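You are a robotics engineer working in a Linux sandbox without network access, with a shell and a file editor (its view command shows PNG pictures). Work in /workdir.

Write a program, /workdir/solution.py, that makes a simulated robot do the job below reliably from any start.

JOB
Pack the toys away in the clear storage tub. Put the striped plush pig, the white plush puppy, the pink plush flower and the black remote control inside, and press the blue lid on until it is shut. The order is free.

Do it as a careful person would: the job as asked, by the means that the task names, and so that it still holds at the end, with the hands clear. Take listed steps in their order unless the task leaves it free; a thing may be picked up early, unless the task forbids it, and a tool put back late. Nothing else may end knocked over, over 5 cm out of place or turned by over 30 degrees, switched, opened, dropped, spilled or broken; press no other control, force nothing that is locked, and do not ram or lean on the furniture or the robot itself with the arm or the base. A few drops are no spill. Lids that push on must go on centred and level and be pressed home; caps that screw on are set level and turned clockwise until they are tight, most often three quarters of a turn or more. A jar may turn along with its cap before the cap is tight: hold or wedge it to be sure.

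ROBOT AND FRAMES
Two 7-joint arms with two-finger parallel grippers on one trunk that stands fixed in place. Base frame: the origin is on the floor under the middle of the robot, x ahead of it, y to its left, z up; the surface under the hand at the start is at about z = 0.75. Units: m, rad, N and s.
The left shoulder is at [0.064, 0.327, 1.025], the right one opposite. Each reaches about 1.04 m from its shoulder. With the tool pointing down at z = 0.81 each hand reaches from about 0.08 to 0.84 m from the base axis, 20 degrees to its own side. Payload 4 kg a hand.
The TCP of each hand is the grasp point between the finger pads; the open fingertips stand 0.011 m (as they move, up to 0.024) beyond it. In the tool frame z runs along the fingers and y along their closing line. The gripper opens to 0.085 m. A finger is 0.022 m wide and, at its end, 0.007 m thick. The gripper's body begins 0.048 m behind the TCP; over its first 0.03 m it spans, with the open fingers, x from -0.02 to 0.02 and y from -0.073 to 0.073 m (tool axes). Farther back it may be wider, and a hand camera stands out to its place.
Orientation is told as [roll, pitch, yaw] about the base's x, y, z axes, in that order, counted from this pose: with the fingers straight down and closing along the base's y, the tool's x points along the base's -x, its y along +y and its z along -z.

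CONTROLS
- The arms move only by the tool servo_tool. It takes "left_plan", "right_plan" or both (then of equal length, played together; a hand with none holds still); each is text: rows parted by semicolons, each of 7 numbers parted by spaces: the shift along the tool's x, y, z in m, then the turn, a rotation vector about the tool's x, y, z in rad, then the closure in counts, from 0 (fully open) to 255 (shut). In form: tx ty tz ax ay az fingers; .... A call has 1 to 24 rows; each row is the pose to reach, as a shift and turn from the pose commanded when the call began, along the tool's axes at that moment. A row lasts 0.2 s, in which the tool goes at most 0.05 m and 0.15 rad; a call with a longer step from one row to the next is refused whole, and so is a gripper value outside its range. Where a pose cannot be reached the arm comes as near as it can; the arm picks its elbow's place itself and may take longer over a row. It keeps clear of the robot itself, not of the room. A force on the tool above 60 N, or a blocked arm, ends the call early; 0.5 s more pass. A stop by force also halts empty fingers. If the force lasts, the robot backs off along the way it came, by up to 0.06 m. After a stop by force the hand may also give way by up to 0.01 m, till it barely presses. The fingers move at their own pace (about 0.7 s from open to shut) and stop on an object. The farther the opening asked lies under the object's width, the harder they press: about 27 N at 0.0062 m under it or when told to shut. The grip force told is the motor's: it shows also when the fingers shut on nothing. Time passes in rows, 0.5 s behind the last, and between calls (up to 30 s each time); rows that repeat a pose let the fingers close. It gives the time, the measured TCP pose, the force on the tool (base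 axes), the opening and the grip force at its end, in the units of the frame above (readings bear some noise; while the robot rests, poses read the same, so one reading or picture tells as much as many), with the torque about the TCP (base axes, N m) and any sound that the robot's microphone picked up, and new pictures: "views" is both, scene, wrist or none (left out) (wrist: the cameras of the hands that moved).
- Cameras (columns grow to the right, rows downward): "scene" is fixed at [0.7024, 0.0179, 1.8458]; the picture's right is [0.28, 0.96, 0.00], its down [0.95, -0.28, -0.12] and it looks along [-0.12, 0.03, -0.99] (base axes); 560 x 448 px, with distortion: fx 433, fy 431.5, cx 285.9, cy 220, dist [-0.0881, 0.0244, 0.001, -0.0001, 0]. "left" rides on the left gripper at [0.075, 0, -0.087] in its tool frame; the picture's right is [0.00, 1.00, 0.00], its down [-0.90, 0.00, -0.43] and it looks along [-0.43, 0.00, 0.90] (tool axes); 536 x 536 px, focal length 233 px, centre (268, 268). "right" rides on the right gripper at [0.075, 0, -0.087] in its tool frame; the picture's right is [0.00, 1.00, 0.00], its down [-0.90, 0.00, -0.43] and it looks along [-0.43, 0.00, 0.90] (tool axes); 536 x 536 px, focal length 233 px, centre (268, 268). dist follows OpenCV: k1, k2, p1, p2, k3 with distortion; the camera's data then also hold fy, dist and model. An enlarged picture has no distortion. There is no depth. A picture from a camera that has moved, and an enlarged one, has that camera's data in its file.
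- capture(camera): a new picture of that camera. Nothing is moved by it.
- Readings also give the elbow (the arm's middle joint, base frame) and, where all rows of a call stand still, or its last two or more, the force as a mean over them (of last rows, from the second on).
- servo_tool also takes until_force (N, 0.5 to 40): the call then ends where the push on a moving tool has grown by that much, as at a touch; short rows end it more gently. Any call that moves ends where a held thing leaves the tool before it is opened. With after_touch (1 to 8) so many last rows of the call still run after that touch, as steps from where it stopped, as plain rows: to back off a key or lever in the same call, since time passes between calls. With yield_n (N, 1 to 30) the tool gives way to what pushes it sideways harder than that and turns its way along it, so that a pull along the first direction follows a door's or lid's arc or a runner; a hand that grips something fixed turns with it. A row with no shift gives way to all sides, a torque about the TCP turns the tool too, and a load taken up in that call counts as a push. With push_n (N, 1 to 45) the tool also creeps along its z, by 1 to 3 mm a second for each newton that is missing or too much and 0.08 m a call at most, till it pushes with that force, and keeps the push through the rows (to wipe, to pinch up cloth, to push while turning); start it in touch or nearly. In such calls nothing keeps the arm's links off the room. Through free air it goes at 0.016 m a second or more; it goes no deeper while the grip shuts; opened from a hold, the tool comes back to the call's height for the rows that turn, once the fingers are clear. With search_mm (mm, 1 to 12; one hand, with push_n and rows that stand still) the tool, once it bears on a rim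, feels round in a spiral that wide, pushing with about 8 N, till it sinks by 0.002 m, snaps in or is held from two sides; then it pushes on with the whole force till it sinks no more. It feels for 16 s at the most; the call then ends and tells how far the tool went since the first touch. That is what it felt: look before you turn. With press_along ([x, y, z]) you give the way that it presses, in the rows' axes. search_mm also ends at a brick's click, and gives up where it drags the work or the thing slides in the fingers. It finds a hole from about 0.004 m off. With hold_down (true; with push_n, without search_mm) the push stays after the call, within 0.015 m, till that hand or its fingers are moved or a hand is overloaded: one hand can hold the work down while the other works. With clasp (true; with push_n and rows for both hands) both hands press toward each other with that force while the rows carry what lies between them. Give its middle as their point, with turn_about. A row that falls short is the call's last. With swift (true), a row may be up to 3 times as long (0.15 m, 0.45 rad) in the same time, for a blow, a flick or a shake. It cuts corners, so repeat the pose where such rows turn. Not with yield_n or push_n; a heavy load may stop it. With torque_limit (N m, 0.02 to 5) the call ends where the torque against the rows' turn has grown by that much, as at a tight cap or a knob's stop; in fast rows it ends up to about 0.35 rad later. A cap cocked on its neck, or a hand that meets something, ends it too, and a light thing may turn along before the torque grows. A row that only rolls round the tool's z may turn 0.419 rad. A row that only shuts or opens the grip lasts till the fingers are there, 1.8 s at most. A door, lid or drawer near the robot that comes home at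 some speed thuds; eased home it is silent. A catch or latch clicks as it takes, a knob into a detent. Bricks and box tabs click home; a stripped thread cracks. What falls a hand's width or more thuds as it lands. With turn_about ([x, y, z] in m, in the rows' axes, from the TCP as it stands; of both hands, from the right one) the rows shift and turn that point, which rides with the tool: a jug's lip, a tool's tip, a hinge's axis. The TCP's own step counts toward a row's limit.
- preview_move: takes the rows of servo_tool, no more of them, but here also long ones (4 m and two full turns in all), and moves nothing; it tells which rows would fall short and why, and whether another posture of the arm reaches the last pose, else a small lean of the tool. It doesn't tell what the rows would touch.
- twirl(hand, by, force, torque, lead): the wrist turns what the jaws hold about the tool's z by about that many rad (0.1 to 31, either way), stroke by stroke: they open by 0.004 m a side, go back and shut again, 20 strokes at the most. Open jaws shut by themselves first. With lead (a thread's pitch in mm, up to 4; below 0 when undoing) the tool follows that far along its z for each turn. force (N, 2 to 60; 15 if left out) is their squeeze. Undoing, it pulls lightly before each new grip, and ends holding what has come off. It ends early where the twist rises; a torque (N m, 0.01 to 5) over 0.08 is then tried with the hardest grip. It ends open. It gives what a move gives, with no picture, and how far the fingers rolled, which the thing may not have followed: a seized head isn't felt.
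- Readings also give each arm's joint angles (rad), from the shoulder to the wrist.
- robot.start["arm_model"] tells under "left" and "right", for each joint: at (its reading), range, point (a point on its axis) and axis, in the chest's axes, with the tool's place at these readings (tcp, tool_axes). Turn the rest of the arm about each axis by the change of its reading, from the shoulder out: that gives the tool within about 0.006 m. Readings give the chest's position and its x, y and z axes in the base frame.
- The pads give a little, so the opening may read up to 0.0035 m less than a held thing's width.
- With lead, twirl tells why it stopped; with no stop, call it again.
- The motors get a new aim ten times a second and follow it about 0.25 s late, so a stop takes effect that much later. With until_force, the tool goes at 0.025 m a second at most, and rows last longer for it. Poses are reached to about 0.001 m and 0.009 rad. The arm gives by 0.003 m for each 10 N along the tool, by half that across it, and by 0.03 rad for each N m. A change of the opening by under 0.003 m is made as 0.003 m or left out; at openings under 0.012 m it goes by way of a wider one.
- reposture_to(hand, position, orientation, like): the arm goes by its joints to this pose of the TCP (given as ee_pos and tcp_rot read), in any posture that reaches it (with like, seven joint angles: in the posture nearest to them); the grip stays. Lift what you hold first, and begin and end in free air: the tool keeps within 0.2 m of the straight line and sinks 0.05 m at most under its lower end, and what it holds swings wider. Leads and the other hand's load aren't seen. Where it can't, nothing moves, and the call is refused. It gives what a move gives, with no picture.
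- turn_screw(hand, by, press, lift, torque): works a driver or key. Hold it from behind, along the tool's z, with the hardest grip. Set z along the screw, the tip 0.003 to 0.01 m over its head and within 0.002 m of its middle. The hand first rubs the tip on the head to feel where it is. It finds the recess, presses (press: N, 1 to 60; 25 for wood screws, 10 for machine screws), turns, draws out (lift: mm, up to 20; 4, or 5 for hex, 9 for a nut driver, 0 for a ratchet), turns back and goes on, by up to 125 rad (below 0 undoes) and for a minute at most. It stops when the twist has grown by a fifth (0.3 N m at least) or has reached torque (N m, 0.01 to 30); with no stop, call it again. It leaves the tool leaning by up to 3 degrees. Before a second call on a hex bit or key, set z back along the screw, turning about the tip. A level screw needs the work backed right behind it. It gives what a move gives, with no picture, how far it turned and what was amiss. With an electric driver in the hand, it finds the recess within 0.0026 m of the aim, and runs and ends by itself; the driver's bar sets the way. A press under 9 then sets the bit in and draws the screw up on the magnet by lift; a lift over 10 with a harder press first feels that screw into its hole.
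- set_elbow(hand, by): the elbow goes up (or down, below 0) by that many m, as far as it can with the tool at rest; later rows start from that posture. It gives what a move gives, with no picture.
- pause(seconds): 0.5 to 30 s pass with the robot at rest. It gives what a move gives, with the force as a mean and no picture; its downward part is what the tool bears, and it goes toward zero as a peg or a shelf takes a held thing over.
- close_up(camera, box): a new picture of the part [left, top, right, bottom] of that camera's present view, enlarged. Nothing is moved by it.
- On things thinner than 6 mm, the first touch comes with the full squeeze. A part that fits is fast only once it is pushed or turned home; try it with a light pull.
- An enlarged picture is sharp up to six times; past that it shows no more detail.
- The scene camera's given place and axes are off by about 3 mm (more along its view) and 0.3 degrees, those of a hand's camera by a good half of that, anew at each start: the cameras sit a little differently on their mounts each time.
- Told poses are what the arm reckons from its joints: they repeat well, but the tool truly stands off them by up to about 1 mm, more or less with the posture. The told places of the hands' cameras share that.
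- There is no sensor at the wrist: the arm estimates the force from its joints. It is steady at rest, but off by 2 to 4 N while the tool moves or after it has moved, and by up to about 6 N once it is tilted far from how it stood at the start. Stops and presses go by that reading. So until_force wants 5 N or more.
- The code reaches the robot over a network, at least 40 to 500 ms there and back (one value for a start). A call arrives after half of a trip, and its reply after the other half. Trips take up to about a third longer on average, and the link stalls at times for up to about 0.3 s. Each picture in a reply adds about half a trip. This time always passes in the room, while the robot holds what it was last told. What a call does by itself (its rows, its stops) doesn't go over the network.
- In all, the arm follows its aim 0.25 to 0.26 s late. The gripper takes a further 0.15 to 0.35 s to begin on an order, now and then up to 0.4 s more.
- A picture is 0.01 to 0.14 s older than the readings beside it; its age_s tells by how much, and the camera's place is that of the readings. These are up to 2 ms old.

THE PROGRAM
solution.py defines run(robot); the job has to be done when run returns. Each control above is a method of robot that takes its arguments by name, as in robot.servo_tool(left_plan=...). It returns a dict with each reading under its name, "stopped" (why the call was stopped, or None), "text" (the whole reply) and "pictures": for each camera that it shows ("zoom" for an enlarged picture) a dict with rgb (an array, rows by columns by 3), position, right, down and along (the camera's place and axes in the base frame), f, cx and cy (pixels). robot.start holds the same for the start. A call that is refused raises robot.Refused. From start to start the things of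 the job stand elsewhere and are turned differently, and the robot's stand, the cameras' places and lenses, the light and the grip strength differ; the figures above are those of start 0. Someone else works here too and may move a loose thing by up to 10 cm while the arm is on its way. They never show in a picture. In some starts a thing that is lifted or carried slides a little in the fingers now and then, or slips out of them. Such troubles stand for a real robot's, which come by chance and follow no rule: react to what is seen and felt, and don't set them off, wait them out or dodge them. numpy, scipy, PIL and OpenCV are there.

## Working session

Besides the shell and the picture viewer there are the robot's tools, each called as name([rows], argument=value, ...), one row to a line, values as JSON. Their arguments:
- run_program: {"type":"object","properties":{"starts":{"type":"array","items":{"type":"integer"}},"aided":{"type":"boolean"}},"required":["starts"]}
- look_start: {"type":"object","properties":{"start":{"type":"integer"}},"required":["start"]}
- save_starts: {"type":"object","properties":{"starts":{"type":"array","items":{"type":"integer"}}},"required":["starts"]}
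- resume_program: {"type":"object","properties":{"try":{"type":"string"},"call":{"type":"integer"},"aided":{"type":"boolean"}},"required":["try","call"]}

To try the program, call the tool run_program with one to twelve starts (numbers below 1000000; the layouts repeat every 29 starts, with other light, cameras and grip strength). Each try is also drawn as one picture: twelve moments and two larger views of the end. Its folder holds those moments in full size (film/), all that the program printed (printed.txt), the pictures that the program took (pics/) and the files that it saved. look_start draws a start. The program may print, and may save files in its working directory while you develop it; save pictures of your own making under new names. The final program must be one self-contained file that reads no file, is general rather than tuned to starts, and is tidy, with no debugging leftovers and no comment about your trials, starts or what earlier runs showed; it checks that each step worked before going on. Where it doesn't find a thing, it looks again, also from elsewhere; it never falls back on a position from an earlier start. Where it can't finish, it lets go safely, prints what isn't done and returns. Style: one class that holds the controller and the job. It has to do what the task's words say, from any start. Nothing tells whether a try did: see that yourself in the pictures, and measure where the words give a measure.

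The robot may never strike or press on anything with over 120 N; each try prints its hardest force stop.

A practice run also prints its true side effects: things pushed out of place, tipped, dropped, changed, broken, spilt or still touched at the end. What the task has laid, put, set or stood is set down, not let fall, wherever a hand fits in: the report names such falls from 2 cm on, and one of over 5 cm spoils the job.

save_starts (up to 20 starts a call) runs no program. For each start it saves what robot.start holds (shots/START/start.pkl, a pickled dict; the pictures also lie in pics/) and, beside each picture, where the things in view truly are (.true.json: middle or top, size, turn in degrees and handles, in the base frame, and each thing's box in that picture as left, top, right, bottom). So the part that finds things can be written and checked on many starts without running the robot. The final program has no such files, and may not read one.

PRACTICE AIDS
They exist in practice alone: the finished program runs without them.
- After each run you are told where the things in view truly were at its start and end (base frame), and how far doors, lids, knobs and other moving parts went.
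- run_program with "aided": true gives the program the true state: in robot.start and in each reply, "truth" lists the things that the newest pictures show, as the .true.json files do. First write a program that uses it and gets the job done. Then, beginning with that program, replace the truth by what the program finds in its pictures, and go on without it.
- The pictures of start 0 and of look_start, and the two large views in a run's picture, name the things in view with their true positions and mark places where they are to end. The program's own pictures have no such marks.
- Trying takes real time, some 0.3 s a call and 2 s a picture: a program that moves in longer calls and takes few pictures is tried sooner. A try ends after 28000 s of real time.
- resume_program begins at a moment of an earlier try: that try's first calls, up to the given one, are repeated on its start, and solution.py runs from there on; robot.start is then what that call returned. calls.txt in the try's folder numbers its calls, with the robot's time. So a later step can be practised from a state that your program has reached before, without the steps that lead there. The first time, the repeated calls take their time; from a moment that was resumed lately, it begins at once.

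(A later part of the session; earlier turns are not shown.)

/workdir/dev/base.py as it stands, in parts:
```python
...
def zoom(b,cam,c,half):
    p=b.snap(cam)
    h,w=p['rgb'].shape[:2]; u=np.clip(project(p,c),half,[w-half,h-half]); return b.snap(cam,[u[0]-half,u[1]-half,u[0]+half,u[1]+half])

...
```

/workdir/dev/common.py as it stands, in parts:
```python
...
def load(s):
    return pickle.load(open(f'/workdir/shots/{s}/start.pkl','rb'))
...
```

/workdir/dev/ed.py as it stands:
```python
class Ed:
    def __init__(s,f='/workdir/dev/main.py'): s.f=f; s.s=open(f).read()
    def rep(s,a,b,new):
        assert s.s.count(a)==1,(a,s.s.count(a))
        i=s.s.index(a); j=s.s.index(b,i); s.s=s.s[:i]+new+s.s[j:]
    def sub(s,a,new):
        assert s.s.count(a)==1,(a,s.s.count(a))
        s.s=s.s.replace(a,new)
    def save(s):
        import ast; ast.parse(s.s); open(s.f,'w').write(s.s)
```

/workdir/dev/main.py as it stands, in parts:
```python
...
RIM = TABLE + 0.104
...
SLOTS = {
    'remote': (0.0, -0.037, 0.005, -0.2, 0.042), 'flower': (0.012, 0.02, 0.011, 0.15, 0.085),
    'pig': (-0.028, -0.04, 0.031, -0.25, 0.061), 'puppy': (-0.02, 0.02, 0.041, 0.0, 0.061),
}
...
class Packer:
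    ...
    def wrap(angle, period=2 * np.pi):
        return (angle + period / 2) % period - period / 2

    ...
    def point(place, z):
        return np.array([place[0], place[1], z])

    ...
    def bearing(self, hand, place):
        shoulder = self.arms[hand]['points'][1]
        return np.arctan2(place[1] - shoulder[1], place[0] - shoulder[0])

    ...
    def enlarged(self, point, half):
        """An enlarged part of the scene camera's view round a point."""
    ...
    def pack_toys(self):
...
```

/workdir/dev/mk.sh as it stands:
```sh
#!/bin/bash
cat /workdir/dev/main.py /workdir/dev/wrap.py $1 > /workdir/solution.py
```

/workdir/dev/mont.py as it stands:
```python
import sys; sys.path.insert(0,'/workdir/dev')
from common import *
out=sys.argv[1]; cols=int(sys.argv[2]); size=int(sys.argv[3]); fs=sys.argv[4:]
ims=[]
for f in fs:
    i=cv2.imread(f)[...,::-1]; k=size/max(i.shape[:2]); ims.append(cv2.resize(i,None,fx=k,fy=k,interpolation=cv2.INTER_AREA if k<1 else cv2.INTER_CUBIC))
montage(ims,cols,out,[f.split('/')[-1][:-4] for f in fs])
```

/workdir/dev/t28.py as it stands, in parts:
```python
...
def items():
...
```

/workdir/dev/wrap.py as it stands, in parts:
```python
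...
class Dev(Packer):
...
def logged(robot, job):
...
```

View /tmp/a.png

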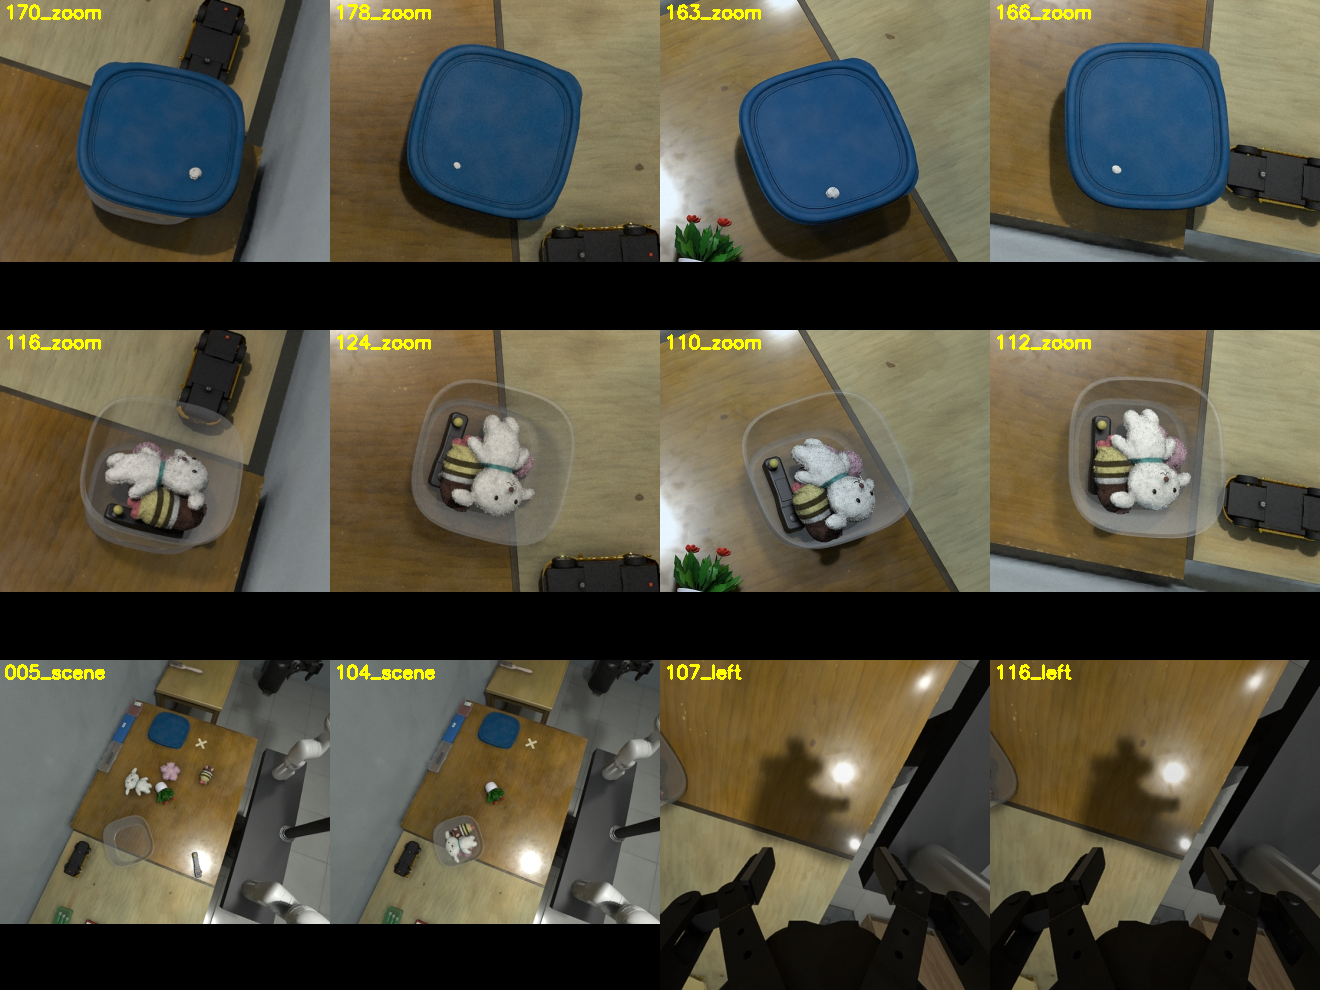

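```bash
cd /workdir && python3 - <<'EOF'
import json
for r in ('105_start22', '105_start25', '105_start0'):
    L = json.load(open(f'/workdir/runs/{r}/truthlog.json'))
    first = last = None
    for e in L:
        for t in e['truth'] or []:
            if t['name'] == 'plush puppy' and 'centre' in t:
                first = first or t; last = t
    for t in (first, last): print(r, {k: v for k, v in t.items() if k not in ('box', 'name', 'camera')})
    print([{k: v for k, v in t.items() if k not in ('box', 'camera')} for e in L[-9:-8] for t in e['truth'] if t['name'] in ('storage tub', 'striped plush pig')])
EOF
```

```text
105_start22 {'centre': [0.74, 0.131, 0.768], 'corners': [[0.788, 0.166, 0.777], [0.664, 0.162, 0.761], [0.662, 0.11, 0.76], [0.784, 0.089, 0.776]], 'top_z': 0.794}
105_start22 {'centre': [0.844, 0.402, 0.811], 'corners': [[0.905, 0.398, 0.825], [0.881, 0.441, 0.794], [0.764, 0.387, 0.809], [0.787, 0.35, 0.836]], 'top_z': 0.843}
[{'name': 'striped plush pig', 'centre': [0.868, 0.359, 0.796], 'corners': [[0.903, 0.35, 0.781], [0.894, 0.387, 0.787], [0.834, 0.371, 0.801], [0.843, 0.333, 0.819]], 'top_z': 0.842}, {'name': 'storage tub', 'centre': [0.814, 0.373, 0.802], 'size': [0.217, 0.217, 0.104], 'yaw': 7.0, 'tilt': 0, 'foot_top_z': [0.75, 0.854]}]
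105_start25 {'centre': [0.79, 0.031, 0.768], 'corners': [[0.838, 0.066, 0.777], [0.714, 0.062, 0.761], [0.712, 0.01, 0.76], [0.834, -0.011, 0.776]], 'top_z': 0.794}
105_start25 {'centre': [0.566, 0.282, 0.812], 'corners': [[0.612, 0.319, 0.801], [0.494, 0.301, 0.781], [0.491, 0.254, 0.801], [0.622, 0.261, 0.823]], 'top_z': 0.848}
[{'name': 'striped plush pig', 'centre': [0.587, 0.231, 0.8], 'corners': [[0.626, 0.213, 0.794], [0.632, 0.249, 0.789], [0.542, 0.241, 0.808], [0.54, 0.206, 0.812]], 'top_z': 0.83}, {'name': 'storage tub', 'centre': [0.555, 0.261, 0.802], 'size': [0.217, 0.217, 0.104], 'yaw': -96.0, 'tilt': 0, 'foot_top_z': [0.75, 0.854]}]
105_start0 {'centre': [0.84, 0.081, 0.768], 'corners': [[0.888, 0.116, 0.777], [0.764, 0.112, 0.761], [0.762, 0.06, 0.76], [0.884, 0.039, 0.776]], 'top_z': 0.794}
105_start0 {'centre': [0.842, 0.318, 0.798], 'corners': [[0.887, 0.275, 0.793], [0.893, 0.352, 0.799], [0.766, 0.348, 0.803], [0.765, 0.296, 0.798]], 'top_z': 0.822}
[{'name': 'striped plush pig', 'centre': [0.791, 0.26, 0.802], 'corners': [[0.839, 0.272, 0.809], [0.755, 0.281, 0.802], [0.741, 0.243, 0.79], [0.83, 0.241, 0.802]], 'top_z': 0.83}, {'name': 'storage tub', 'centre': [0.82, 0.31, 0.802], 'size': [0.217, 0.217, 0.104], 'yaw': -90.0, 'tilt': 0, 'foot_top_z': [0.75, 0.854]}]
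```

```bash
cd /workdir && cat > dev/r14.py <<'EOF'
SLOTS['puppy'] = (-0.02, 0.034, 0.041, 0.0, 0.061)
def run(robot):
    out = []
    def job(spy):
        d = Dev(spy); d.pack_toys(); d.enlarged(d.point(d.places['tub'], RIM), 0.15); T = spy.T
        tub = T['_tub']; out.append('side %d' % d.stick_side)
        for n in ('puppy', 'pig'):
            t = T['_' + n]; b = d.bearing('left', tub['centre']); h = b + d.wrap(np.radians(tub['yaw']) - b, np.pi / 2)
            c = complex(*np.subtract(t['centre'], tub['centre'])[:2]) * np.exp(-1j * h)
            out.append('%s (%.3f %.3f) z %.3f top %.3f' % (n, c.real, c.imag, t['centre'][2], t['top_z']))
    logged(robot, job); print(' | '.join(out))
EOF
dev/mk.sh /workdir/dev/r14.py
```

```text
(no output)
```

run_program(starts=[22,25,26,0], aided=true)

```text
start 22: the program ran to its end; ended at 177 s after 83 calls; force stops 0; side effects: none; picture: runs/113_start22/film.png
truly, at the start (base frame, m): remote control middle [0.544, 0.298, 0.761], turned 84.0 degrees; storage tub top [0.814, 0.373, 0.753], turned 7.0 degrees; striped plush pig middle [0.4, -0.054, 0.776]; storage tub middle [0.814, 0.373, 0.802], turned 7.0 degrees; plush puppy middle [0.74, 0.131, 0.768]; plush flower middle [0.592, 0.001, 0.768]; drive stick middle [0.544, 0.342, 0.787], turned to -0.0 degrees (shut 0.0, open 25.0); artificial plant middle [0.583, 0.134, 0.781], turned -129.0 degrees
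truly, at the end (base frame, m): remote control middle [0.819, 0.322, 0.764], turned -178.0 degrees; striped plush pig middle [0.866, 0.359, 0.792]; storage tub middle [0.814, 0.373, 0.802], turned 7.0 degrees; plush puppy middle [0.827, 0.404, 0.811]; plush flower middle [0.808, 0.4, 0.77]
truly, parts that move: drive stick turns from 0 (shut) to 25 (open) degrees: -0 at the start, -0.1 to -0 on the way, -0 at the end; front wheels turns from 0 (shut) to 360 (open) degrees: 6 at the start, 6 to 6 on the way, 6 at the end; rear wheels turns from 0 (shut) to 360 (open) degrees: 0 at the start, 0 to 0 on the way, 0 at the end; light button slides from 0 (shut) to 3 (open) mm: -0 at the start, -0 to -0 on the way, -0 at the end; car power switch slides from 0 (shut) to 6 (open) mm: 0 at the start, 0 to 0 on the way, 0 at the end; clear pencil case lid turns from 0 (shut) to 115 (open) degrees: -0 at the start, -0 to -0 on the way, -0 at the end; blue pencil case lid turns from 0 (shut) to 115 (open) degrees: -0 at the start, -0 to -0 on the way, -0 at the end
picks 4 surveys 2 stowlooks 5 drags 0 pushes 0 presses 0 takes 0 stick 0 refused 0 lost 0 short 0 | 
side -1 | puppy (0.017 0.029) z 0.811 top 0.846 | pig (0.050 -0.020) z 0.792 top 0.833

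start 25: the program ran to its end; ended at 226 s after 99 calls; force stops 0; side effects: none; picture: runs/113_start25/film.png
truly, at the start (base frame, m): remote control middle [0.291, -0.014, 0.761], turned 154.0 degrees; storage tub top [0.555, 0.261, 0.753], turned -96.0 degrees; striped plush pig middle [0.45, -0.154, 0.776]; storage tub middle [0.555, 0.261, 0.802], turned -96.0 degrees; plush puppy middle [0.79, 0.031, 0.768]; plush flower middle [0.642, -0.099, 0.768]; light button middle [0.331, -0.013, 0.764], slid to -0.0 (shut 0.0, open 0.003); drive stick middle [0.25, 0.002, 0.787], turned to -0.0 degrees (shut 0.0, open 25.0); artificial plant middle [0.633, 0.034, 0.781], turned -129.0 degrees
truly, at the end (base frame, m): remote control middle [0.551, 0.212, 0.764], turned 170.0 degrees; striped plush pig middle [0.582, 0.221, 0.802]; storage tub middle [0.555, 0.261, 0.802], turned -96.0 degrees; plush puppy middle [0.574, 0.29, 0.805]; plush flower middle [0.557, 0.288, 0.77]
truly, parts that move: light button slides from 0 (shut) to 3 (open) mm: -0 at the start, -0 to -0 on the way, -0 at the end; drive stick turns from 0 (shut) to 25 (open) degrees: -0 at the start, -0.1 to 0.2 on the way, 0 at the end; front wheels turns from 0 (shut) to 360 (open) degrees: 6 at the start, 6 to 6 on the way, 6 at the end; clear pencil case lid turns from 0 (shut) to 115 (open) degrees: -0 at the start, -0 to -0 on the way, -0 at the end; blue pencil case lid turns from 0 (shut) to 115 (open) degrees: -0 at the start, -0 to -0 on the way, -0 at the end; rear wheels turns from 0 (shut) to 360 (open) degrees: 0 at the start, 0 to 0 on the way, 0 at the end
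picks 5 surveys 3 stowlooks 6 drags 0 pushes 0 presses 0 takes 0 stick 0 refused 0 lost 1 short 0 | 
side -1 | puppy (0.016 0.031) z 0.805 top 0.831 | pig (0.031 -0.037) z 0.802 top 0.829

start 26: the program ran to its end; ended at 174 s after 83 calls; force stops 0; side effects: none; picture: runs/113_start26/film.png
truly, at the start (base frame, m): remote control middle [0.366, 0.233, 0.761], turned 80.0 degrees; storage tub top [0.583, 0.371, 0.753], turned 75.0 degrees; striped plush pig middle [0.4, -0.104, 0.776]; storage tub middle [0.583, 0.371, 0.802], turned 75.0 degrees; plush puppy middle [0.74, 0.081, 0.768]; plush flower middle [0.592, -0.049, 0.768]; drive stick middle [0.37, 0.277, 0.787], turned to -0.0 degrees (shut 0.0, open 25.0); artificial plant middle [0.583, 0.084, 0.781], turned -129.0 degrees
truly, at the end (base frame, m): remote control middle [0.568, 0.325, 0.764], turned 160.0 degrees; striped plush pig middle [0.608, 0.335, 0.801]; storage tub middle [0.583, 0.371, 0.802], turned 75.0 degrees; plush puppy middle [0.607, 0.395, 0.807]; plush flower middle [0.589, 0.396, 0.77]
truly, parts that move: drive stick turns from 0 (shut) to 25 (open) degrees: -0 at the start, -0 to 0.1 on the way, 0 at the end; light button slides from 0 (shut) to 3 (open) mm: -0 at the start, -0 to -0 on the way, -0 at the end; front wheels turns from 0 (shut) to 360 (open) degrees: 6 at the start, 6 to 6 on the way, 6 at the end; rear wheels turns from 0 (shut) to 360 (open) degrees: 0 at the start, 0 to 0 on the way, 0 at the end; clear pencil case lid turns from 0 (shut) to 115 (open) degrees: -0 at the start, -0 to -0 on the way, -0 at the end; blue pencil case lid turns from 0 (shut) to 115 (open) degrees: -0 at the start, -0 to -0 on the way,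 -0 at the end; test button slides from 0 (shut) to 3 (open) mm: -0 at the start, -0 to -0 on the way, -0 at the end
picks 4 surveys 2 stowlooks 5 drags 0 pushes 0 presses 0 takes 0 stick 0 refused 0 lost 0 short 0 | 
side -1 | puppy (0.017 0.029) z 0.807 top 0.836 | pig (0.033 -0.028) z 0.801 top 0.831

start 0: the program ran to its end; ended at 183 s after 83 calls; force stops 0; side effects: none; picture: runs/113_start0/film.png
truly, at the start (base frame, m): remote control middle [0.563, 0.327, 0.761], turned -70.0 degrees; storage tub top [0.82, 0.31, 0.753], turned -90.0 degrees; striped plush pig middle [0.5, -0.104, 0.776]; storage tub middle [0.82, 0.31, 0.802], turned -90.0 degrees; plush puppy middle [0.84, 0.081, 0.768]; plush flower middle [0.692, -0.049, 0.768]; drive stick middle [0.582, 0.287, 0.787], turned to -0.0 degrees (shut 0.0, open 25.0); light button middle [0.533, 0.354, 0.764], slid to -0.0 (shut 0.0, open 0.003); artificial plant middle [0.683, 0.084, 0.781], turned -129.0 degrees
truly, at the end (base frame, m): remote control middle [0.816, 0.262, 0.764], turned -4.0 degrees; striped plush pig middle [0.793, 0.27, 0.802]; storage tub middle [0.82, 0.31, 0.802], turned -90.0 degrees; plush puppy middle [0.838, 0.334, 0.801]; plush flower middle [0.818, 0.336, 0.77]
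truly, parts that move: drive stick turns from 0 (shut) to 25 (open) degrees: -0 at the start, -0.1 to -0 on the way, 0 at the end; light button slides from 0 (shut) to 3 (open) mm: -0 at the start, -0 to -0 on the way, -0 at the end; front wheels turns from 0 (shut) to 360 (open) degrees: 6 at the start, 6 to 6 on the way, 6 at the end; rear wheels turns from 0 (shut) to 360 (open) degrees: 0 at the start, 0 to 0 on the way, 0 at the end; clear pencil case lid turns from 0 (shut) to 115 (open) degrees: -0 at the start, -0 to -0 on the way, -0 at the end; blue pencil case lid turns from 0 (shut) to 115 (open) degrees: -0 at the start, -0 to -0 on the way, -0 at the end
picks 4 surveys 2 stowlooks 5 drags 0 pushes 0 presses 0 takes 0 stick 0 refused 0 lost 0 short 0 | 
side 1 | puppy (0.018 0.024) z 0.801 top 0.824 | pig (-0.027 -0.040) z 0.802 top 0.829
```

```bash
cd /workdir && python3 dev/mont.py /tmp/a.png 4 330 $(for s in 22 25 26 0; do ls runs/113_start$s/pics/*zoom.png | tail -1; done); for s in 22 25 26 0; do awk '/== stow \[.puppy/,/== survey/' runs/113_start$s/log.txt | grep -E 'servo|~' | tail -9 | cut -c1-125 | head -6; echo; done
```

```text
    ~ puppy [0.695, 0.361, 0.978] -> [0.815, 0.401, 0.947] yaw None tilt None top 0.974
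[74] 160s servo l [0.7905, 0.4027, 0.9002] w 0.0117 F [-0.3, 1.2, -0.9]  
    ~ puppy [0.815, 0.401, 0.947] -> [0.828, 0.403, 0.888] yaw None tilt None top 0.915
[76] 164s servo l [0.791, 0.4031, 0.8207] w 0.0117 F [0.7, 2.7, -1.2]  
    ~ puppy [0.828, 0.403, 0.888] -> [0.827, 0.404, 0.815] yaw None tilt None top 0.849
[77] 166s servo l [0.7909, 0.4031, 0.8207] w 0.0612 F [0.9, 2.6, -1.4]  

    ~ puppy [0.561, 0.289, 0.949] -> [0.574, 0.288, 0.889] yaw None tilt None top 0.916
[92] 210s servo l [0.5393, 0.2969, 0.8198] w 0.0139 F [-0.6, -0.6, 0.0]  
    ~ puppy [0.574, 0.288, 0.889] -> [0.575, 0.289, 0.812] yaw None tilt None top 0.84
[93] 212s servo l [0.5391, 0.2969, 0.8197] w 0.0611 F [-0.5, -0.7, 0.3]  
    ~ pig [0.58, 0.217, 0.803] -> [0.582, 0.221, 0.802] yaw None tilt None top 0.829
    ~ puppy [0.575, 0.289, 0.812] -> [0.574, 0.29, 0.805] yaw None tilt None top 0.831

[74] 157s servo l [0.572, 0.4086, 0.9004] w 0.0155 F [-0.9, 1.0, -1.7]  
    ~ puppy [0.595, 0.4, 0.946] -> [0.608, 0.395, 0.888] yaw None tilt None top 0.915
[76] 162s servo l [0.5718, 0.4094, 0.819] w 0.0155 F [0.0, 0.6, -0.7]  
    ~ puppy [0.608, 0.395, 0.888] -> [0.608, 0.397, 0.811] yaw None tilt None top 0.841
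[77] 163s servo l [0.5718, 0.4093, 0.8193] w 0.0612 F [-0.2, 0.3, -0.7]  
    ~ puppy [0.608, 0.397, 0.811] -> [0.606, 0.397, 0.807] yaw None tilt None top 0.837

[74] 165s servo l [0.7977, 0.3404, 0.9002] w 0.0148 F [-1.1, -0.5, -0.4]  
    ~ puppy [0.824, 0.338, 0.946] -> [0.837, 0.339, 0.887] yaw None tilt None top 0.914
[76] 169s servo l [0.7975, 0.3401, 0.8197] w 0.0148 F [0.0, -0.3, -0.6]  
    ~ puppy [0.837, 0.339, 0.887] -> [0.837, 0.338, 0.806] yaw None tilt None top 0.832
[77] 171s servo l [0.7973, 0.3401, 0.8197] w 0.0612 F [0.1, -0.2, -0.6]  
    ~ puppy [0.837, 0.338, 0.806] -> [0.836, 0.337, 0.802] yaw None tilt None top 0.826
```

View /tmp/a.png

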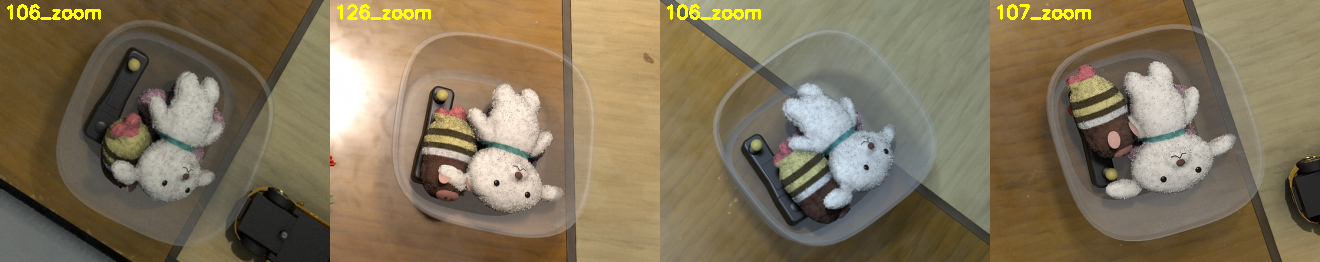

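```bash
cd /workdir && cat > dev/e1.py <<'EOF'
from ed import Ed
e = Ed()
e.sub("'puppy': (-0.02, 0.02, 0.041, 0.0, 0.061)", "'puppy': (-0.02, 0.034, 0.041, 0.0, 0.061)")
e.save()
EOF
cd dev && python3 e1.py && cd .. && cp dev/main.py dev/main_v9.py && cp dev/main.py solution.py && python3 - <<'EOF'
import ast, re
src = open('/workdir/solution.py').read(); tree = ast.parse(src)
names = [n.name for n in ast.walk(tree) if isinstance(n, ast.FunctionDef)]
consts = [t.id for n in tree.body if isinstance(n, ast.Assign) for x in n.targets for t in ast.walk(x) if isinstance(t, ast.Name)]
print('unused:', [n for n in names + consts if len(re.findall(r'\b' + n + r'\b', src)) < 2])
print('lines', src.count('\n'), 'open(' in src, 'truth' in src, max(map(len, src.split('\n'))))
EOF
```

```text
unused: ['__init__']
lines 1020 False False 119
```

run_program(starts=[81,82,83,84,85,86,105,106,107,108,109,110])

```text
start 81: the program ran to its end; ended at 301 s after 152 calls; force stops 0; side effects: none; picture: runs/114_start81/film.png
truly, at the start (base frame, m): remote control middle [0.369, 0.283, 0.761], turned -25.0 degrees; storage tub top [0.609, 0.375, 0.753], turned -163.0 degrees; striped plush pig middle [0.45, -0.054, 0.776]; storage tub middle [0.609, 0.375, 0.802], turned -163.0 degrees; plush puppy middle [0.79, 0.131, 0.768]; plush flower middle [0.642, 0.001, 0.768]; drive stick middle [0.411, 0.268, 0.787], turned to -0.0 degrees (shut 0.0, open 25.0); light button middle [0.329, 0.282, 0.764], slid to -0.0 (shut 0.0, open 0.003)
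truly, at the end (base frame, m): remote control middle [0.619, 0.328, 0.764], turned 12.0 degrees; striped plush pig middle [0.595, 0.332, 0.802]; storage tub middle [0.61, 0.375, 0.802], turned -163.0 degrees; plush puppy middle [0.614, 0.405, 0.802]; plush flower middle [0.599, 0.4, 0.77]
truly, parts that move: drive stick turns from 0 (shut) to 25 (open) degrees: -0 at the start, -0 to 0.1 on the way, -0 at the end; light button slides from 0 (shut) to 3 (open) mm: -0 at the start, -0 to -0 on the way, -0 at the end; rear wheels turns from 0 (shut) to 360 (open) degrees: 0 at the start, 0 to 0 on the way, 0 at the end; clear pencil case lid turns from 0 (shut) to 115 (open) degrees: -0 at the start, -0 to -0 on the way, -0 at the end; blue pencil case lid turns from 0 (shut) to 115 (open) degrees: -0 at the start, -0 to -0 on the way, -0 at the end; pink box lid turns from 0 (shut) to 115 (open) degrees: -0 at the start, -0 to -0 on the way, -0 at the end
The toys are in the tub and the lid is shut.

start 82: the program ran to its end; ended at 304 s after 143 calls; force stops 0; side effects: none; picture: runs/114_start82/film.png
truly, at the start (base frame, m): remote control middle [0.288, 0.283, 0.761], turned 98.0 degrees; storage tub top [0.71, 0.384, 0.753], turned -107.0 degrees; striped plush pig middle [0.45, -0.104, 0.776]; storage tub middle [0.71, 0.384, 0.802], turned -107.0 degrees; plush puppy middle [0.79, 0.081, 0.768]; plush flower middle [0.642, -0.049, 0.768]; drive stick middle [0.278, 0.326, 0.787], turned to -0.0 degrees (shut 0.0, open 25.0); light button middle [0.311, 0.25, 0.764], slid to -0.0 (shut 0.0, open 0.003); artificial plant middle [0.633, 0.084, 0.781], turned -129.0 degrees
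truly, at the end (base frame, m): remote control middle [0.697, 0.34, 0.764], turned -21.0 degrees; storage tub top [0.71, 0.384, 0.753], turned -107.0 degrees; striped plush pig middle [0.677, 0.359, 0.802]; storage tub middle [0.71, 0.384, 0.802], turned -107.0 degrees; plush puppy middle [0.734, 0.405, 0.802]; plush flower middle [0.719, 0.411, 0.77]
truly, parts that move: drive stick turns from 0 (shut) to 25 (open) degrees: -0 at the start, -0.1 to 0.1 on the way, 0 at the end; light button slides from 0 (shut) to 3 (open) mm: -0 at the start, -0 to -0 on the way, -0 at the end; front wheels turns from 0 (shut) to 360 (open) degrees: 6 at the start, 6 to 6 on the way, 6 at the end; rear wheels turns from 0 (shut) to 360 (open) degrees: 0 at the start, 0 to 0 on the way, 0 at the end; clear pencil case lid turns from 0 (shut) to 115 (open) degrees: -0 at the start, -0 to -0 on the way, -0 at the end; blue pencil case lid turns from 0 (shut) to 115 (open) degrees: -0 at the start, -0 to -0 on the way, -0 at the end; car power switch slides from 0 (shut) to 6 (open) mm: 0 at the start, 0 to 0 on the way, 0 at the end; green box lid turns from 0 (shut) to 115 (open) degrees: -0 at the start, -0 to -0 on the way, -0 at the end
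The toys are in the tub and the lid is shut.

start 83: the program ran to its end; ended at 312 s after 143 calls; force stops 0; side effects: none; picture: runs/114_start83/film.png
truly, at the start (base frame, m): remote control middle [0.291, -0.014, 0.761], turned 154.0 degrees; storage tub top [0.555, 0.261, 0.753], turned -96.0 degrees; striped plush pig middle [0.45, -0.154, 0.776]; storage tub middle [0.555, 0.261, 0.802], turned -96.0 degrees; plush puppy middle [0.79, 0.031, 0.768]; plush flower middle [0.642, -0.099, 0.768]; light button middle [0.331, -0.013, 0.764], slid to -0.0 (shut 0.0, open 0.003); drive stick middle [0.25, 0.002, 0.787], turned to -0.0 degrees (shut 0.0, open 25.0); artificial plant middle [0.633, 0.034, 0.781], turned -129.0 degrees
truly, at the end (base frame, m): remote control middle [0.547, 0.215, 0.764], turned 170.0 degrees; striped plush pig middle [0.589, 0.233, 0.8]; storage tub middle [0.556, 0.261, 0.802], turned -96.0 degrees; plush puppy middle [0.571, 0.292, 0.808]; plush flower middle [0.559, 0.288, 0.77]
truly, parts that move: light button slides from 0 (shut) to 3 (open) mm: -0 at the start, -0 to -0 on the way, -0 at the end; drive stick turns from 0 (shut) to 25 (open) degrees: -0 at the start, -0.1 to 0.1 on the way, -0 at the end; front wheels turns from 0 (shut) to 360 (open) degrees: 6 at the start, 6 to 6 on the way, 6 at the end; clear pencil case lid turns from 0 (shut) to 115 (open) degrees: -0 at the start, -0 to -0 on the way, -0 at the end; blue pencil case lid turns from 0 (shut) to 115 (open) degrees: -0 at the start, -0 to -0 on the way, -0 at the end; rear wheels turns from 0 (shut) to 360 (open) degrees: 0 at the start, 0 to 0 on the way, 0 at the end; pink box lid turns from 0 (shut) to 115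 (open) degrees: -0 at the start, -0 to -0 on the way, -0 at the end
The toys are in the tub and the lid is shut.

start 84: the program ran to its end; ended at 322 s after 152 calls; force stops 0; side effects: none; picture: runs/114_start84/film.png
truly, at the start (base frame, m): remote control middle [0.366, 0.233, 0.761], turned 80.0 degrees; storage tub top [0.583, 0.371, 0.753], turned 75.0 degrees; striped plush pig middle [0.4, -0.104, 0.776]; storage tub middle [0.583, 0.371, 0.802], turned 75.0 degrees; plush puppy middle [0.74, 0.081, 0.768]; plush flower middle [0.592, -0.049, 0.768]; drive stick middle [0.37, 0.277, 0.787], turned to -0.0 degrees (shut 0.0, open 25.0); artificial plant middle [0.583, 0.084, 0.781], turned -129.0 degrees
truly, at the end (base frame, m): remote control middle [0.574, 0.326, 0.764], turned 163.0 degrees; striped plush pig middle [0.611, 0.34, 0.801]; storage tub middle [0.584, 0.371, 0.802], turned 75.0 degrees; plush puppy middle [0.607, 0.399, 0.808]; plush flower middle [0.59, 0.398, 0.77]
truly, parts that move: drive stick turns from 0 (shut) to 25 (open) degrees: -0 at the start, -0 to 0.1 on the way, -0 at the end; light button slides from 0 (shut) to 3 (open) mm: -0 at the start, -0 to -0 on the way, -0 at the end; front wheels turns from 0 (shut) to 360 (open) degrees: 6 at the start, 6 to 6 on the way, 6 at the end; rear wheels turns from 0 (shut) to 360 (open) degrees: 0 at the start, 0 to 0 on the way, 0 at the end; clear pencil case lid turns from 0 (shut) to 115 (open) degrees: -0 at the start, -0 to -0 on the way, -0 at the end; blue pencil case lid turns from 0 (shut) to 115 (open) degrees: -0 at the start, -0 to -0 on the way, -0 at the end; test button slides from 0 (shut) to 3 (open) mm: -0 at the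 start, -0 to -0 on the way, -0 at the end; pink box lid turns from 0 (shut) to 115 (open) degrees: -0 at the start, -0 to -0 on the way, -0 at the end
The toys are in the tub and the lid is shut.

start 85: the program ran to its end; ended at 353 s after 152 calls; force stops 0; side effects: none; picture: runs/114_start85/film.png
truly, at the start (base frame, m): remote control middle [0.349, 0.313, 0.761], turned -61.0 degrees; storage tub top [0.689, 0.328, 0.753], turned 40.0 degrees; striped plush pig middle [0.45, -0.154, 0.776]; storage tub middle [0.689, 0.328, 0.802], turned 40.0 degrees; plush puppy middle [0.79, 0.031, 0.768]; plush flower middle [0.642, -0.099, 0.768]; drive stick middle [0.374, 0.276, 0.787], turned to -0.0 degrees (shut 0.0, open 25.0); artificial plant middle [0.633, 0.034, 0.781], turned -129.0 degrees; light button middle [0.315, 0.335, 0.764], slid to -0.0 (shut 0.0, open 0.003)
truly, at the end (base frame, m): remote control middle [0.719, 0.29, 0.764], turned 36.0 degrees; storage tub top [0.69, 0.328, 0.753], turned 40.0 degrees; striped plush pig middle [0.697, 0.279, 0.802]; storage tub middle [0.69, 0.328, 0.802], turned 40.0 degrees; plush puppy middle [0.685, 0.359, 0.8]; plush flower middle [0.666, 0.344, 0.77]
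truly, parts that move: drive stick turns from 0 (shut) to 25 (open) degrees: -0 at the start, -0.1 to -0 on the way, 0 at the end; light button slides from 0 (shut) to 3 (open) mm: -0 at the start, -0 to -0 on the way, -0 at the end; front wheels turns from 0 (shut) to 360 (open) degrees: 6 at the start, 6 to 6 on the way, 6 at the end; rear wheels turns from 0 (shut) to 360 (open) degrees: 0 at the start, 0 to 0 on the way, 0 at the end; clear pencil case lid turns from 0 (shut) to 115 (open) degrees: -0 at the start, -0 to -0 on the way, -0 at the end; blue pencil case lid turns from 0 (shut) to 115 (open) degrees: -0 at the start, -0 to -0 on the way, -0 at the end; pink box lid turns from 0 (shut) to 115 (open) degrees: -0 at the start, -0 to -0 on the way, -0 at the end
The toys are in the tub and the lid is shut.

start 86: the program ran to its end; ended at 319 s after 155 calls; force stops 0; side effects: none; picture: runs/114_start86/film.png
truly, at the start (base frame, m): remote control middle [0.359, 0.1, 0.761], turned 167.0 degrees; storage tub top [0.745, 0.463, 0.753], turned -124.0 degrees; striped plush pig middle [0.5, -0.104, 0.776]; storage tub middle [0.745, 0.463, 0.802], turned -124.0 degrees; plush puppy middle [0.84, 0.081, 0.768]; plush flower middle [0.692, -0.049, 0.768]; drive stick middle [0.315, 0.106, 0.787], turned to -0.0 degrees (shut 0.0, open 25.0)
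truly, at the end (base frame, m): remote control middle [0.719, 0.422, 0.764], turned 142.0 degrees; storage tub top [0.746, 0.463, 0.753], turned -124.0 degrees; striped plush pig middle [0.778, 0.419, 0.794]; storage tub middle [0.746, 0.463, 0.802], turned -124.0 degrees; plush puppy middle [0.787, 0.476, 0.804]; plush flower middle [0.759, 0.488, 0.77]
truly, parts that move: drive stick turns from 0 (shut) to 25 (open) degrees: -0 at the start, -0.1 to -0 on the way, 0 at the end; front wheels turns from 0 (shut) to 360 (open) degrees: 6 at the start, 6 to 6 on the way, 6 at the end; rear wheels turns from 0 (shut) to 360 (open) degrees: 0 at the start, 0 to 0 on the way, 0 at the end; light button slides from 0 (shut) to 3 (open) mm: -0 at the start, -0 to -0 on the way, -0 at the end; car power switch slides from 0 (shut) to 6 (open) mm: 0 at the start, 0 to 0 on the way, 0 at the end; clear pencil case lid turns from 0 (shut) to 115 (open) degrees: -0 at the start, -0 to -0 on the way, -0 at the end; blue pencil case lid turns from 0 (shut) to 115 (open) degrees: -0 at the start, -0 to -0 on the way, -0 at the end; green box lid turns from 0 (shut) to 115 (open) degrees: -0 at the start, -0 to -0 on the way, -0 at the end
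The toys are in the tub and the lid is shut.

start 105: the program ran to its end; ended at 341 s after 143 calls; force stops 0; side effects: none; picture: runs/114_start105/film.png
truly, at the start (base frame, m): remote control middle [0.263, 0.26, 0.761], turned -82.0 degrees; storage tub top [0.61, 0.406, 0.753], turned -64.0 degrees; striped plush pig middle [0.45, -0.104, 0.776]; storage tub middle [0.61, 0.406, 0.802], turned -64.0 degrees; plush puppy middle [0.79, 0.081, 0.768]; plush flower middle [0.642, -0.049, 0.768]; drive stick middle [0.274, 0.217, 0.787], turned to -0.0 degrees (shut 0.0, open 25.0); light button middle [0.239, 0.293, 0.764], slid to -0.0 (shut 0.0, open 0.003); artificial plant middle [0.633, 0.084, 0.781], turned -129.0 degrees
truly, at the end (base frame, m): remote control middle [0.632, 0.361, 0.764], turned -157.0 degrees; striped plush pig middle [0.651, 0.4, 0.799]; storage tub middle [0.611, 0.406, 0.802], turned -64.0 degrees; plush puppy middle [0.61, 0.439, 0.81]; plush flower middle [0.598, 0.431, 0.77]
truly, parts that move: drive stick turns from 0 (shut) to 25 (open) degrees: -0 at the start, -0 to 0.1 on the way, -0 at the end; light button slides from 0 (shut) to 3 (open) mm: -0 at the start, -0 to -0 on the way, -0 at the end; front wheels turns from 0 (shut) to 360 (open) degrees: 6 at the start, 6 to 6 on the way, 6 at the end; rear wheels turns from 0 (shut) to 360 (open) degrees: 0 at the start, 0 to 0 on the way, 0 at the end; test button slides from 0 (shut) to 3 (open) mm: -0 at the start, -0 to -0 on the way, -0 at the end; clear pencil case lid turns from 0 (shut) to 115 (open) degrees: -0 at the start, -0 to -0 on the way, -0 at the end; blue pencil case lid turns from 0 (shut) to 115 (open) degrees: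 -0 at the start, -0 to -0 on the way, -0 at the end; pink box lid turns from 0 (shut) to 115 (open) degrees: -0 at the start, -0 to -0 on the way, -0 at the end
The toys are in the tub and the lid is shut.

start 106: the program ran to its end; ended at 313 s after 145 calls; force stops 0; side effects: none; picture: runs/114_start106/film.png
truly, at the start (base frame, m): remote control middle [0.364, -0.024, 0.761], turned -148.0 degrees; storage tub top [0.563, 0.36, 0.753], turned 140.0 degrees; striped plush pig middle [0.45, -0.154, 0.776]; storage tub middle [0.563, 0.36, 0.802], turned 140.0 degrees; plush puppy middle [0.79, 0.031, 0.768]; plush flower middle [0.642, -0.099, 0.768]; drive stick middle [0.329, -0.051, 0.787], turned to -0.0 degrees (shut 0.0, open 25.0); light button middle [0.385, 0.011, 0.764], slid to -0.0 (shut 0.0, open 0.003); artificial plant middle [0.633, 0.034, 0.781], turned -129.0 degrees
truly, at the end (base frame, m): remote control middle [0.536, 0.326, 0.764], turned 141.0 degrees; striped plush pig middle [0.565, 0.312, 0.802]; storage tub middle [0.563, 0.36, 0.802], turned 140.0 degrees; plush puppy middle [0.595, 0.372, 0.804]; plush flower middle [0.575, 0.391, 0.77]
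truly, parts that move: drive stick turns from 0 (shut) to 25 (open) degrees: -0 at the start, -0 to 0.1 on the way, 0 at the end; light button slides from 0 (shut) to 3 (open) mm: -0 at the start, -0 to -0 on the way, -0 at the end; front wheels turns from 0 (shut) to 360 (open) degrees: 6 at the start, 6 to 6 on the way, 6 at the end; rear wheels turns from 0 (shut) to 360 (open) degrees: 0 at the start, 0 to 0 on the way, 0 at the end; test button slides from 0 (shut) to 3 (open) mm: -0 at the start, -0 to -0 on the way, -0 at the end; clear pencil case lid turns from 0 (shut) to 115 (open) degrees: -0 at the start, -0 to -0 on the way, -0 at the end; blue pencil case lid turns from 0 (shut) to 115 (open) degrees: -0 at the start, -0 to -0 on the way, -0 at the end; tester spring slides from 0 (shut) to 3 (open) mm: -0 at the start, -0 to -0 on the way, -0 at the end
The toys are in the tub and the lid is shut.

start 107: the program ran to its end; ended at 337 s after 155 calls; force stops 0; side effects: none; picture: runs/114_start107/film.png
truly, at the start (base frame, m): remote control middle [0.316, 0.259, 0.761], turned 29.0 degrees; storage tub top [0.657, 0.36, 0.753], turned -124.0 degrees; striped plush pig middle [0.45, -0.154, 0.776]; storage tub middle [0.657, 0.36, 0.802], turned -124.0 degrees; plush puppy middle [0.79, 0.031, 0.768]; plush flower middle [0.642, -0.099, 0.768]; drive stick middle [0.353, 0.284, 0.787], turned to -0.0 degrees (shut 0.0, open 25.0); light button middle [0.294, 0.225, 0.764], slid to -0.0 (shut 0.0, open 0.003); artificial plant middle [0.633, 0.034, 0.781], turned -129.0 degrees
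truly, at the end (base frame, m): remote control middle [0.626, 0.324, 0.768], turned 139.0 degrees; storage tub top [0.657, 0.361, 0.753], turned -124.0 degrees; striped plush pig middle [0.68, 0.322, 0.797]; storage tub middle [0.657, 0.361, 0.802], turned -124.0 degrees; plush puppy middle [0.699, 0.373, 0.804]; plush flower middle [0.672, 0.386, 0.77]
truly, parts that move: drive stick turns from 0 (shut) to 25 (open) degrees: -0 at the start, -0.1 to 0.2 on the way, 0 at the end; light button slides from 0 (shut) to 3 (open) mm: -0 at the start, -0 to 0.8 on the way, -0 at the end; front wheels turns from 0 (shut) to 360 (open) degrees: 6 at the start, 6 to 6 on the way, 6 at the end; rear wheels turns from 0 (shut) to 360 (open) degrees: 0 at the start, 0 to 0 on the way, 0 at the end; test button slides from 0 (shut) to 3 (open) mm: -0 at the start, -0 to -0 on the way, -0 at the end; clear pencil case lid turns from 0 (shut) to 115 (open) degrees: -0 at the start, -0 to -0 on the way, -0 at the end; blue pencil case lid turns from 0 (shut) to 115 (open) degrees: -0 at the start, -0 to -0 on the way, -0 at the end; car power switch slides from 0 (shut) to 6 (open) mm: 0 at the start, 0 to 0 on the way, 0 at the end
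The toys are in the tub and the lid is shut.

start 108: the program ran to its end; ended at 342 s after 149 calls; force stops 0; side effects: none; picture: runs/114_start108/film.png
truly, at the start (base frame, m): remote control middle [0.397, -0.082, 0.761], turned -81.0 degrees; storage tub top [0.729, 0.352, 0.753], turned 59.0 degrees; striped plush pig middle [0.5, -0.154, 0.776]; storage tub middle [0.729, 0.352, 0.802], turned 59.0 degrees; plush puppy middle [0.84, 0.031, 0.768]; plush flower middle [0.692, -0.099, 0.768]; drive stick middle [0.408, -0.125, 0.787], turned to -0.0 degrees (shut 0.0, open 25.0); light button middle [0.373, -0.049, 0.764], slid to -0.0 (shut 0.0, open 0.003); artificial plant middle [0.683, 0.034, 0.781], turned -129.0 degrees
truly, at the end (base frame, m): remote control middle [0.703, 0.319, 0.764], turned -34.0 degrees; storage tub top [0.731, 0.353, 0.753], turned 59.0 degrees; striped plush pig middle [0.692, 0.335, 0.802]; storage tub middle [0.731, 0.353, 0.802], turned 59.0 degrees; plush puppy middle [0.759, 0.374, 0.802]; plush flower middle [0.743, 0.376, 0.77]
truly, parts that move: drive stick turns from 0 (shut) to 25 (open) degrees: -0 at the start, -0.3 to -0 on the way, 0 at the end; light button slides from 0 (shut) to 3 (open) mm: -0 at the start, -0 to -0 on the way, -0 at the end; front wheels turns from 0 (shut) to 360 (open) degrees: 6 at the start, 6 to 6 on the way, 6 at the end; rear wheels turns from 0 (shut) to 360 (open) degrees: 0 at the start, 0 to 0 on the way, 0 at the end; clear pencil case lid turns from 0 (shut) to 115 (open) degrees: -0 at the start, -0 to -0 on the way, -0 at the end; blue pencil case lid turns from 0 (shut) to 115 (open) degrees: -0 at the start, -0 to -0 on the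 way, -0 at the end; car power switch slides from 0 (shut) to 6 (open) mm: 0 at the start, 0 to 0 on the way, 0 at the end; pink box lid turns from 0 (shut) to 115 (open) degrees: -0 at the start, -0 to -0 on the way, -0 at the end
The toys are in the tub and the lid is shut.

start 109: the program ran to its end; ended at 342 s after 147 calls; force stops 0; side effects: none; picture: runs/114_start109/film.png
truly, at the start (base frame, m): remote control middle [0.544, 0.298, 0.761], turned 85.0 degrees; storage tub top [0.814, 0.373, 0.753], turned 7.0 degrees; striped plush pig middle [0.4, -0.054, 0.776]; storage tub middle [0.814, 0.373, 0.802], turned 7.0 degrees; plush puppy middle [0.74, 0.131, 0.768]; plush flower middle [0.592, 0.001, 0.768]; drive stick middle [0.544, 0.342, 0.787], turned to -0.0 degrees (shut 0.0, open 25.0); artificial plant middle [0.583, 0.134, 0.781], turned -129.0 degrees
truly, at the end (base frame, m): remote control middle [0.818, 0.327, 0.764], turned -178.0 degrees; striped plush pig middle [0.849, 0.352, 0.801]; storage tub middle [0.815, 0.372, 0.802], turned 7.0 degrees; plush puppy middle [0.825, 0.405, 0.809]; plush flower middle [0.808, 0.399, 0.77]
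truly, parts that move: drive stick turns from 0 (shut) to 25 (open) degrees: -0 at the start, -0.1 to 0.1 on the way, -0 at the end; front wheels turns from 0 (shut) to 360 (open) degrees: 6 at the start, 6 to 6 on the way, 6 at the end; rear wheels turns from 0 (shut) to 360 (open) degrees: 0 at the start, 0 to 0 on the way, 0 at the end; light button slides from 0 (shut) to 3 (open) mm: -0 at the start, -0 to -0 on the way, -0 at the end; clear pencil case lid turns from 0 (shut) to 115 (open) degrees: -0 at the start, -0 to -0 on the way, -0 at the end; blue pencil case lid turns from 0 (shut) to 115 (open) degrees: -0 at the start, -0 to -0 on the way, -0 at the end; car power switch slides from 0 (shut) to 6 (open) mm: 0 at the start, 0 to 0 on the way, 0 at the end; pink box lid turns from 0 (shut) to 115 (open) degrees: -0 at the start, -0 to -0 on the way, -0 at the end
The toys are in the tub and the lid is shut.

start 110: the program ran to its end; ended at 305 s after 143 calls; force stops 0; side effects: none; picture: runs/114_start110/film.png
truly, at the start (base frame, m): remote control middle [0.369, 0.283, 0.761], turned -25.0 degrees; storage tub top [0.609, 0.375, 0.753], turned -163.0 degrees; striped plush pig middle [0.45, -0.054, 0.776]; storage tub middle [0.609, 0.375, 0.802], turned -163.0 degrees; plush puppy middle [0.79, 0.131, 0.768]; plush flower middle [0.642, 0.001, 0.768]; drive stick middle [0.411, 0.268, 0.787], turned to -0.0 degrees (shut 0.0, open 25.0); light button middle [0.329, 0.282, 0.764], slid to -0.0 (shut 0.0, open 0.003)
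truly, at the end (base frame, m): remote control middle [0.622, 0.327, 0.764], turned 13.0 degrees; striped plush pig middle [0.597, 0.332, 0.802]; storage tub middle [0.61, 0.375, 0.802], turned -163.0 degrees; plush puppy middle [0.618, 0.407, 0.802]; plush flower middle [0.601, 0.398, 0.77]
truly, parts that move: drive stick turns from 0 (shut) to 25 (open) degrees: -0 at the start, -0.2 to 0.1 on the way, 0 at the end; light button slides from 0 (shut) to 3 (open) mm: -0 at the start, -0 to -0 on the way, -0 at the end; front wheels turns from 0 (shut) to 360 (open) degrees: 6 at the start, 6 to 6 on the way, 6 at the end; rear wheels turns from 0 (shut) to 360 (open) degrees: 0 at the start, 0 to 0 on the way, 0 at the end; clear pencil case lid turns from 0 (shut) to 115 (open) degrees: -0 at the start, -0 to -0 on the way, -0 at the end; blue pencil case lid turns from 0 (shut) to 115 (open) degrees: -0 at the start, -0 to -0 on the way, -0 at the end; pink box lid turns from 0 (shut) to 115 (open) degrees: -0 at the start, -0 to -0 on the way, -0 at the end
The toys are in the tub and the lid is shut.
```

```bash
cd /workdir && for s in 82 81 84 85 86 106 107 108 109; do printf "%4s " $s; awk '{printf "%s", ($4=="servo_tool"?"s":$4=="reposture_to"?"R":$4=="capture"?"c":$4=="close_up"?"z":"?")}' runs/114_start$s/calls.txt; echo; done; python3 - <<'EOF'
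import glob, subprocess, cv2, numpy as np
rows = []
S = (81, 82, 83, 84, 85, 86, 105, 106, 107, 108, 109, 110)
ims = []
for s in S:
    z = sorted(glob.glob(f'/workdir/runs/114_start{s}/pics/*zoom.png'))
    end = cv2.imread(sorted(glob.glob(f'/workdir/runs/114_start{s}/film/11_*'))[0])
    a = cv2.resize(end, (215, 172), interpolation=cv2.INTER_AREA); b = cv2.resize(cv2.imread(z[5]), (215, 172), interpolation=cv2.INTER_AREA)
    im = np.hstack([b, a]); cv2.putText(im, str(s), (4, 16), 0, 0.6, (0, 255, 255), 2); ims.append(im)
cv2.imwrite('/tmp/ends.png', np.vstack([np.hstack(ims[i:i + 3]) for i in range(0, 12, 3)]))
EOF
```

```text
  82 RRcRcRzsRcscssssRzsscssssssRcscsssRzsscssssssRcscsssRzsscssssssRcscsssRzsscsssssRcRcRzRcRcsssssssRcsssssRcRszssszsssszszszssssszsssRzRssssssssR
  81 RRcRcRzsRcscssRcsRcscssssRzsscssssssRcscsssRzsscssssssRcscsssRzsscssssssRcscsssRzsscsssssRcRcRzRcRcsssssssRcsssssRcRszssszsssszszszssssszsssRzRssssssssR
  84 RRcRcRzsRcscssRcsRcscssssRzsscssssssRcscsssRzsscssssssRcscsssRzsscssssssRcscsssRzsscsssssRcRcRzRcRcsssssssRcsssssRcRszssszsssszszszssssszsssRzRssssssssR
  85 RRcRcRzsRcscssRcsRcscssssRzsscssssssRcscsssRzsscssssssRcscsssRzsscssssssRcscsssRzsscsssssRcRcRzRcRcsssssssRcsssssRcRszssszsssszszszssssszsssRzRssssssssR
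  86 RRcRcRzsRcscssssssRcRcscssssRzsscssssssRcscsssRzsscssssssRcscsssRzsscssssssRcscsssRzsscsssssRcRcRzRcRcsssssssRcsssssRcRszssszsssszszszssssszsssRzRssssssssR
 106 RRcRcRzsRcscssssRzsscssssssRcscsssRzsscssssssRcscsssRzsscssssssRcscsssRzsscsssssRcRcRzRcRcsssssssRcsssssRcRszssszsssszszszssssszsssRzRssssssssssR
 107 RRcRcRzsRcscssssssRcRcscssssRzsscssssssRcscsssRzsscssssssRcscsssRzsscssssssRcscsssRzsscsssssRcRcRzRcRcsssssssRcsssssRcRszssszsssszszszssssszsssRzRssssssssR
 108 RRcRcRzsRcscssRcscssssRzsscssssssRcscsssRzsscssssssRcscsssRzsscssssssRcscsssRzsscsssssRcRcRzRcRcsssssssRcsssssRcRszssszsssszszszssssszsssRzRssssssssR
 109 RRcRcRzsRcsRscssssRzsscssssssRcscsssRzsscssssssRcscsssRzsscssssssRcscsssRzsscsssssRcRcRzRcRcsssssssRcsssssRcRszssszsssszszszssssszsssRzRssssssssssR
```

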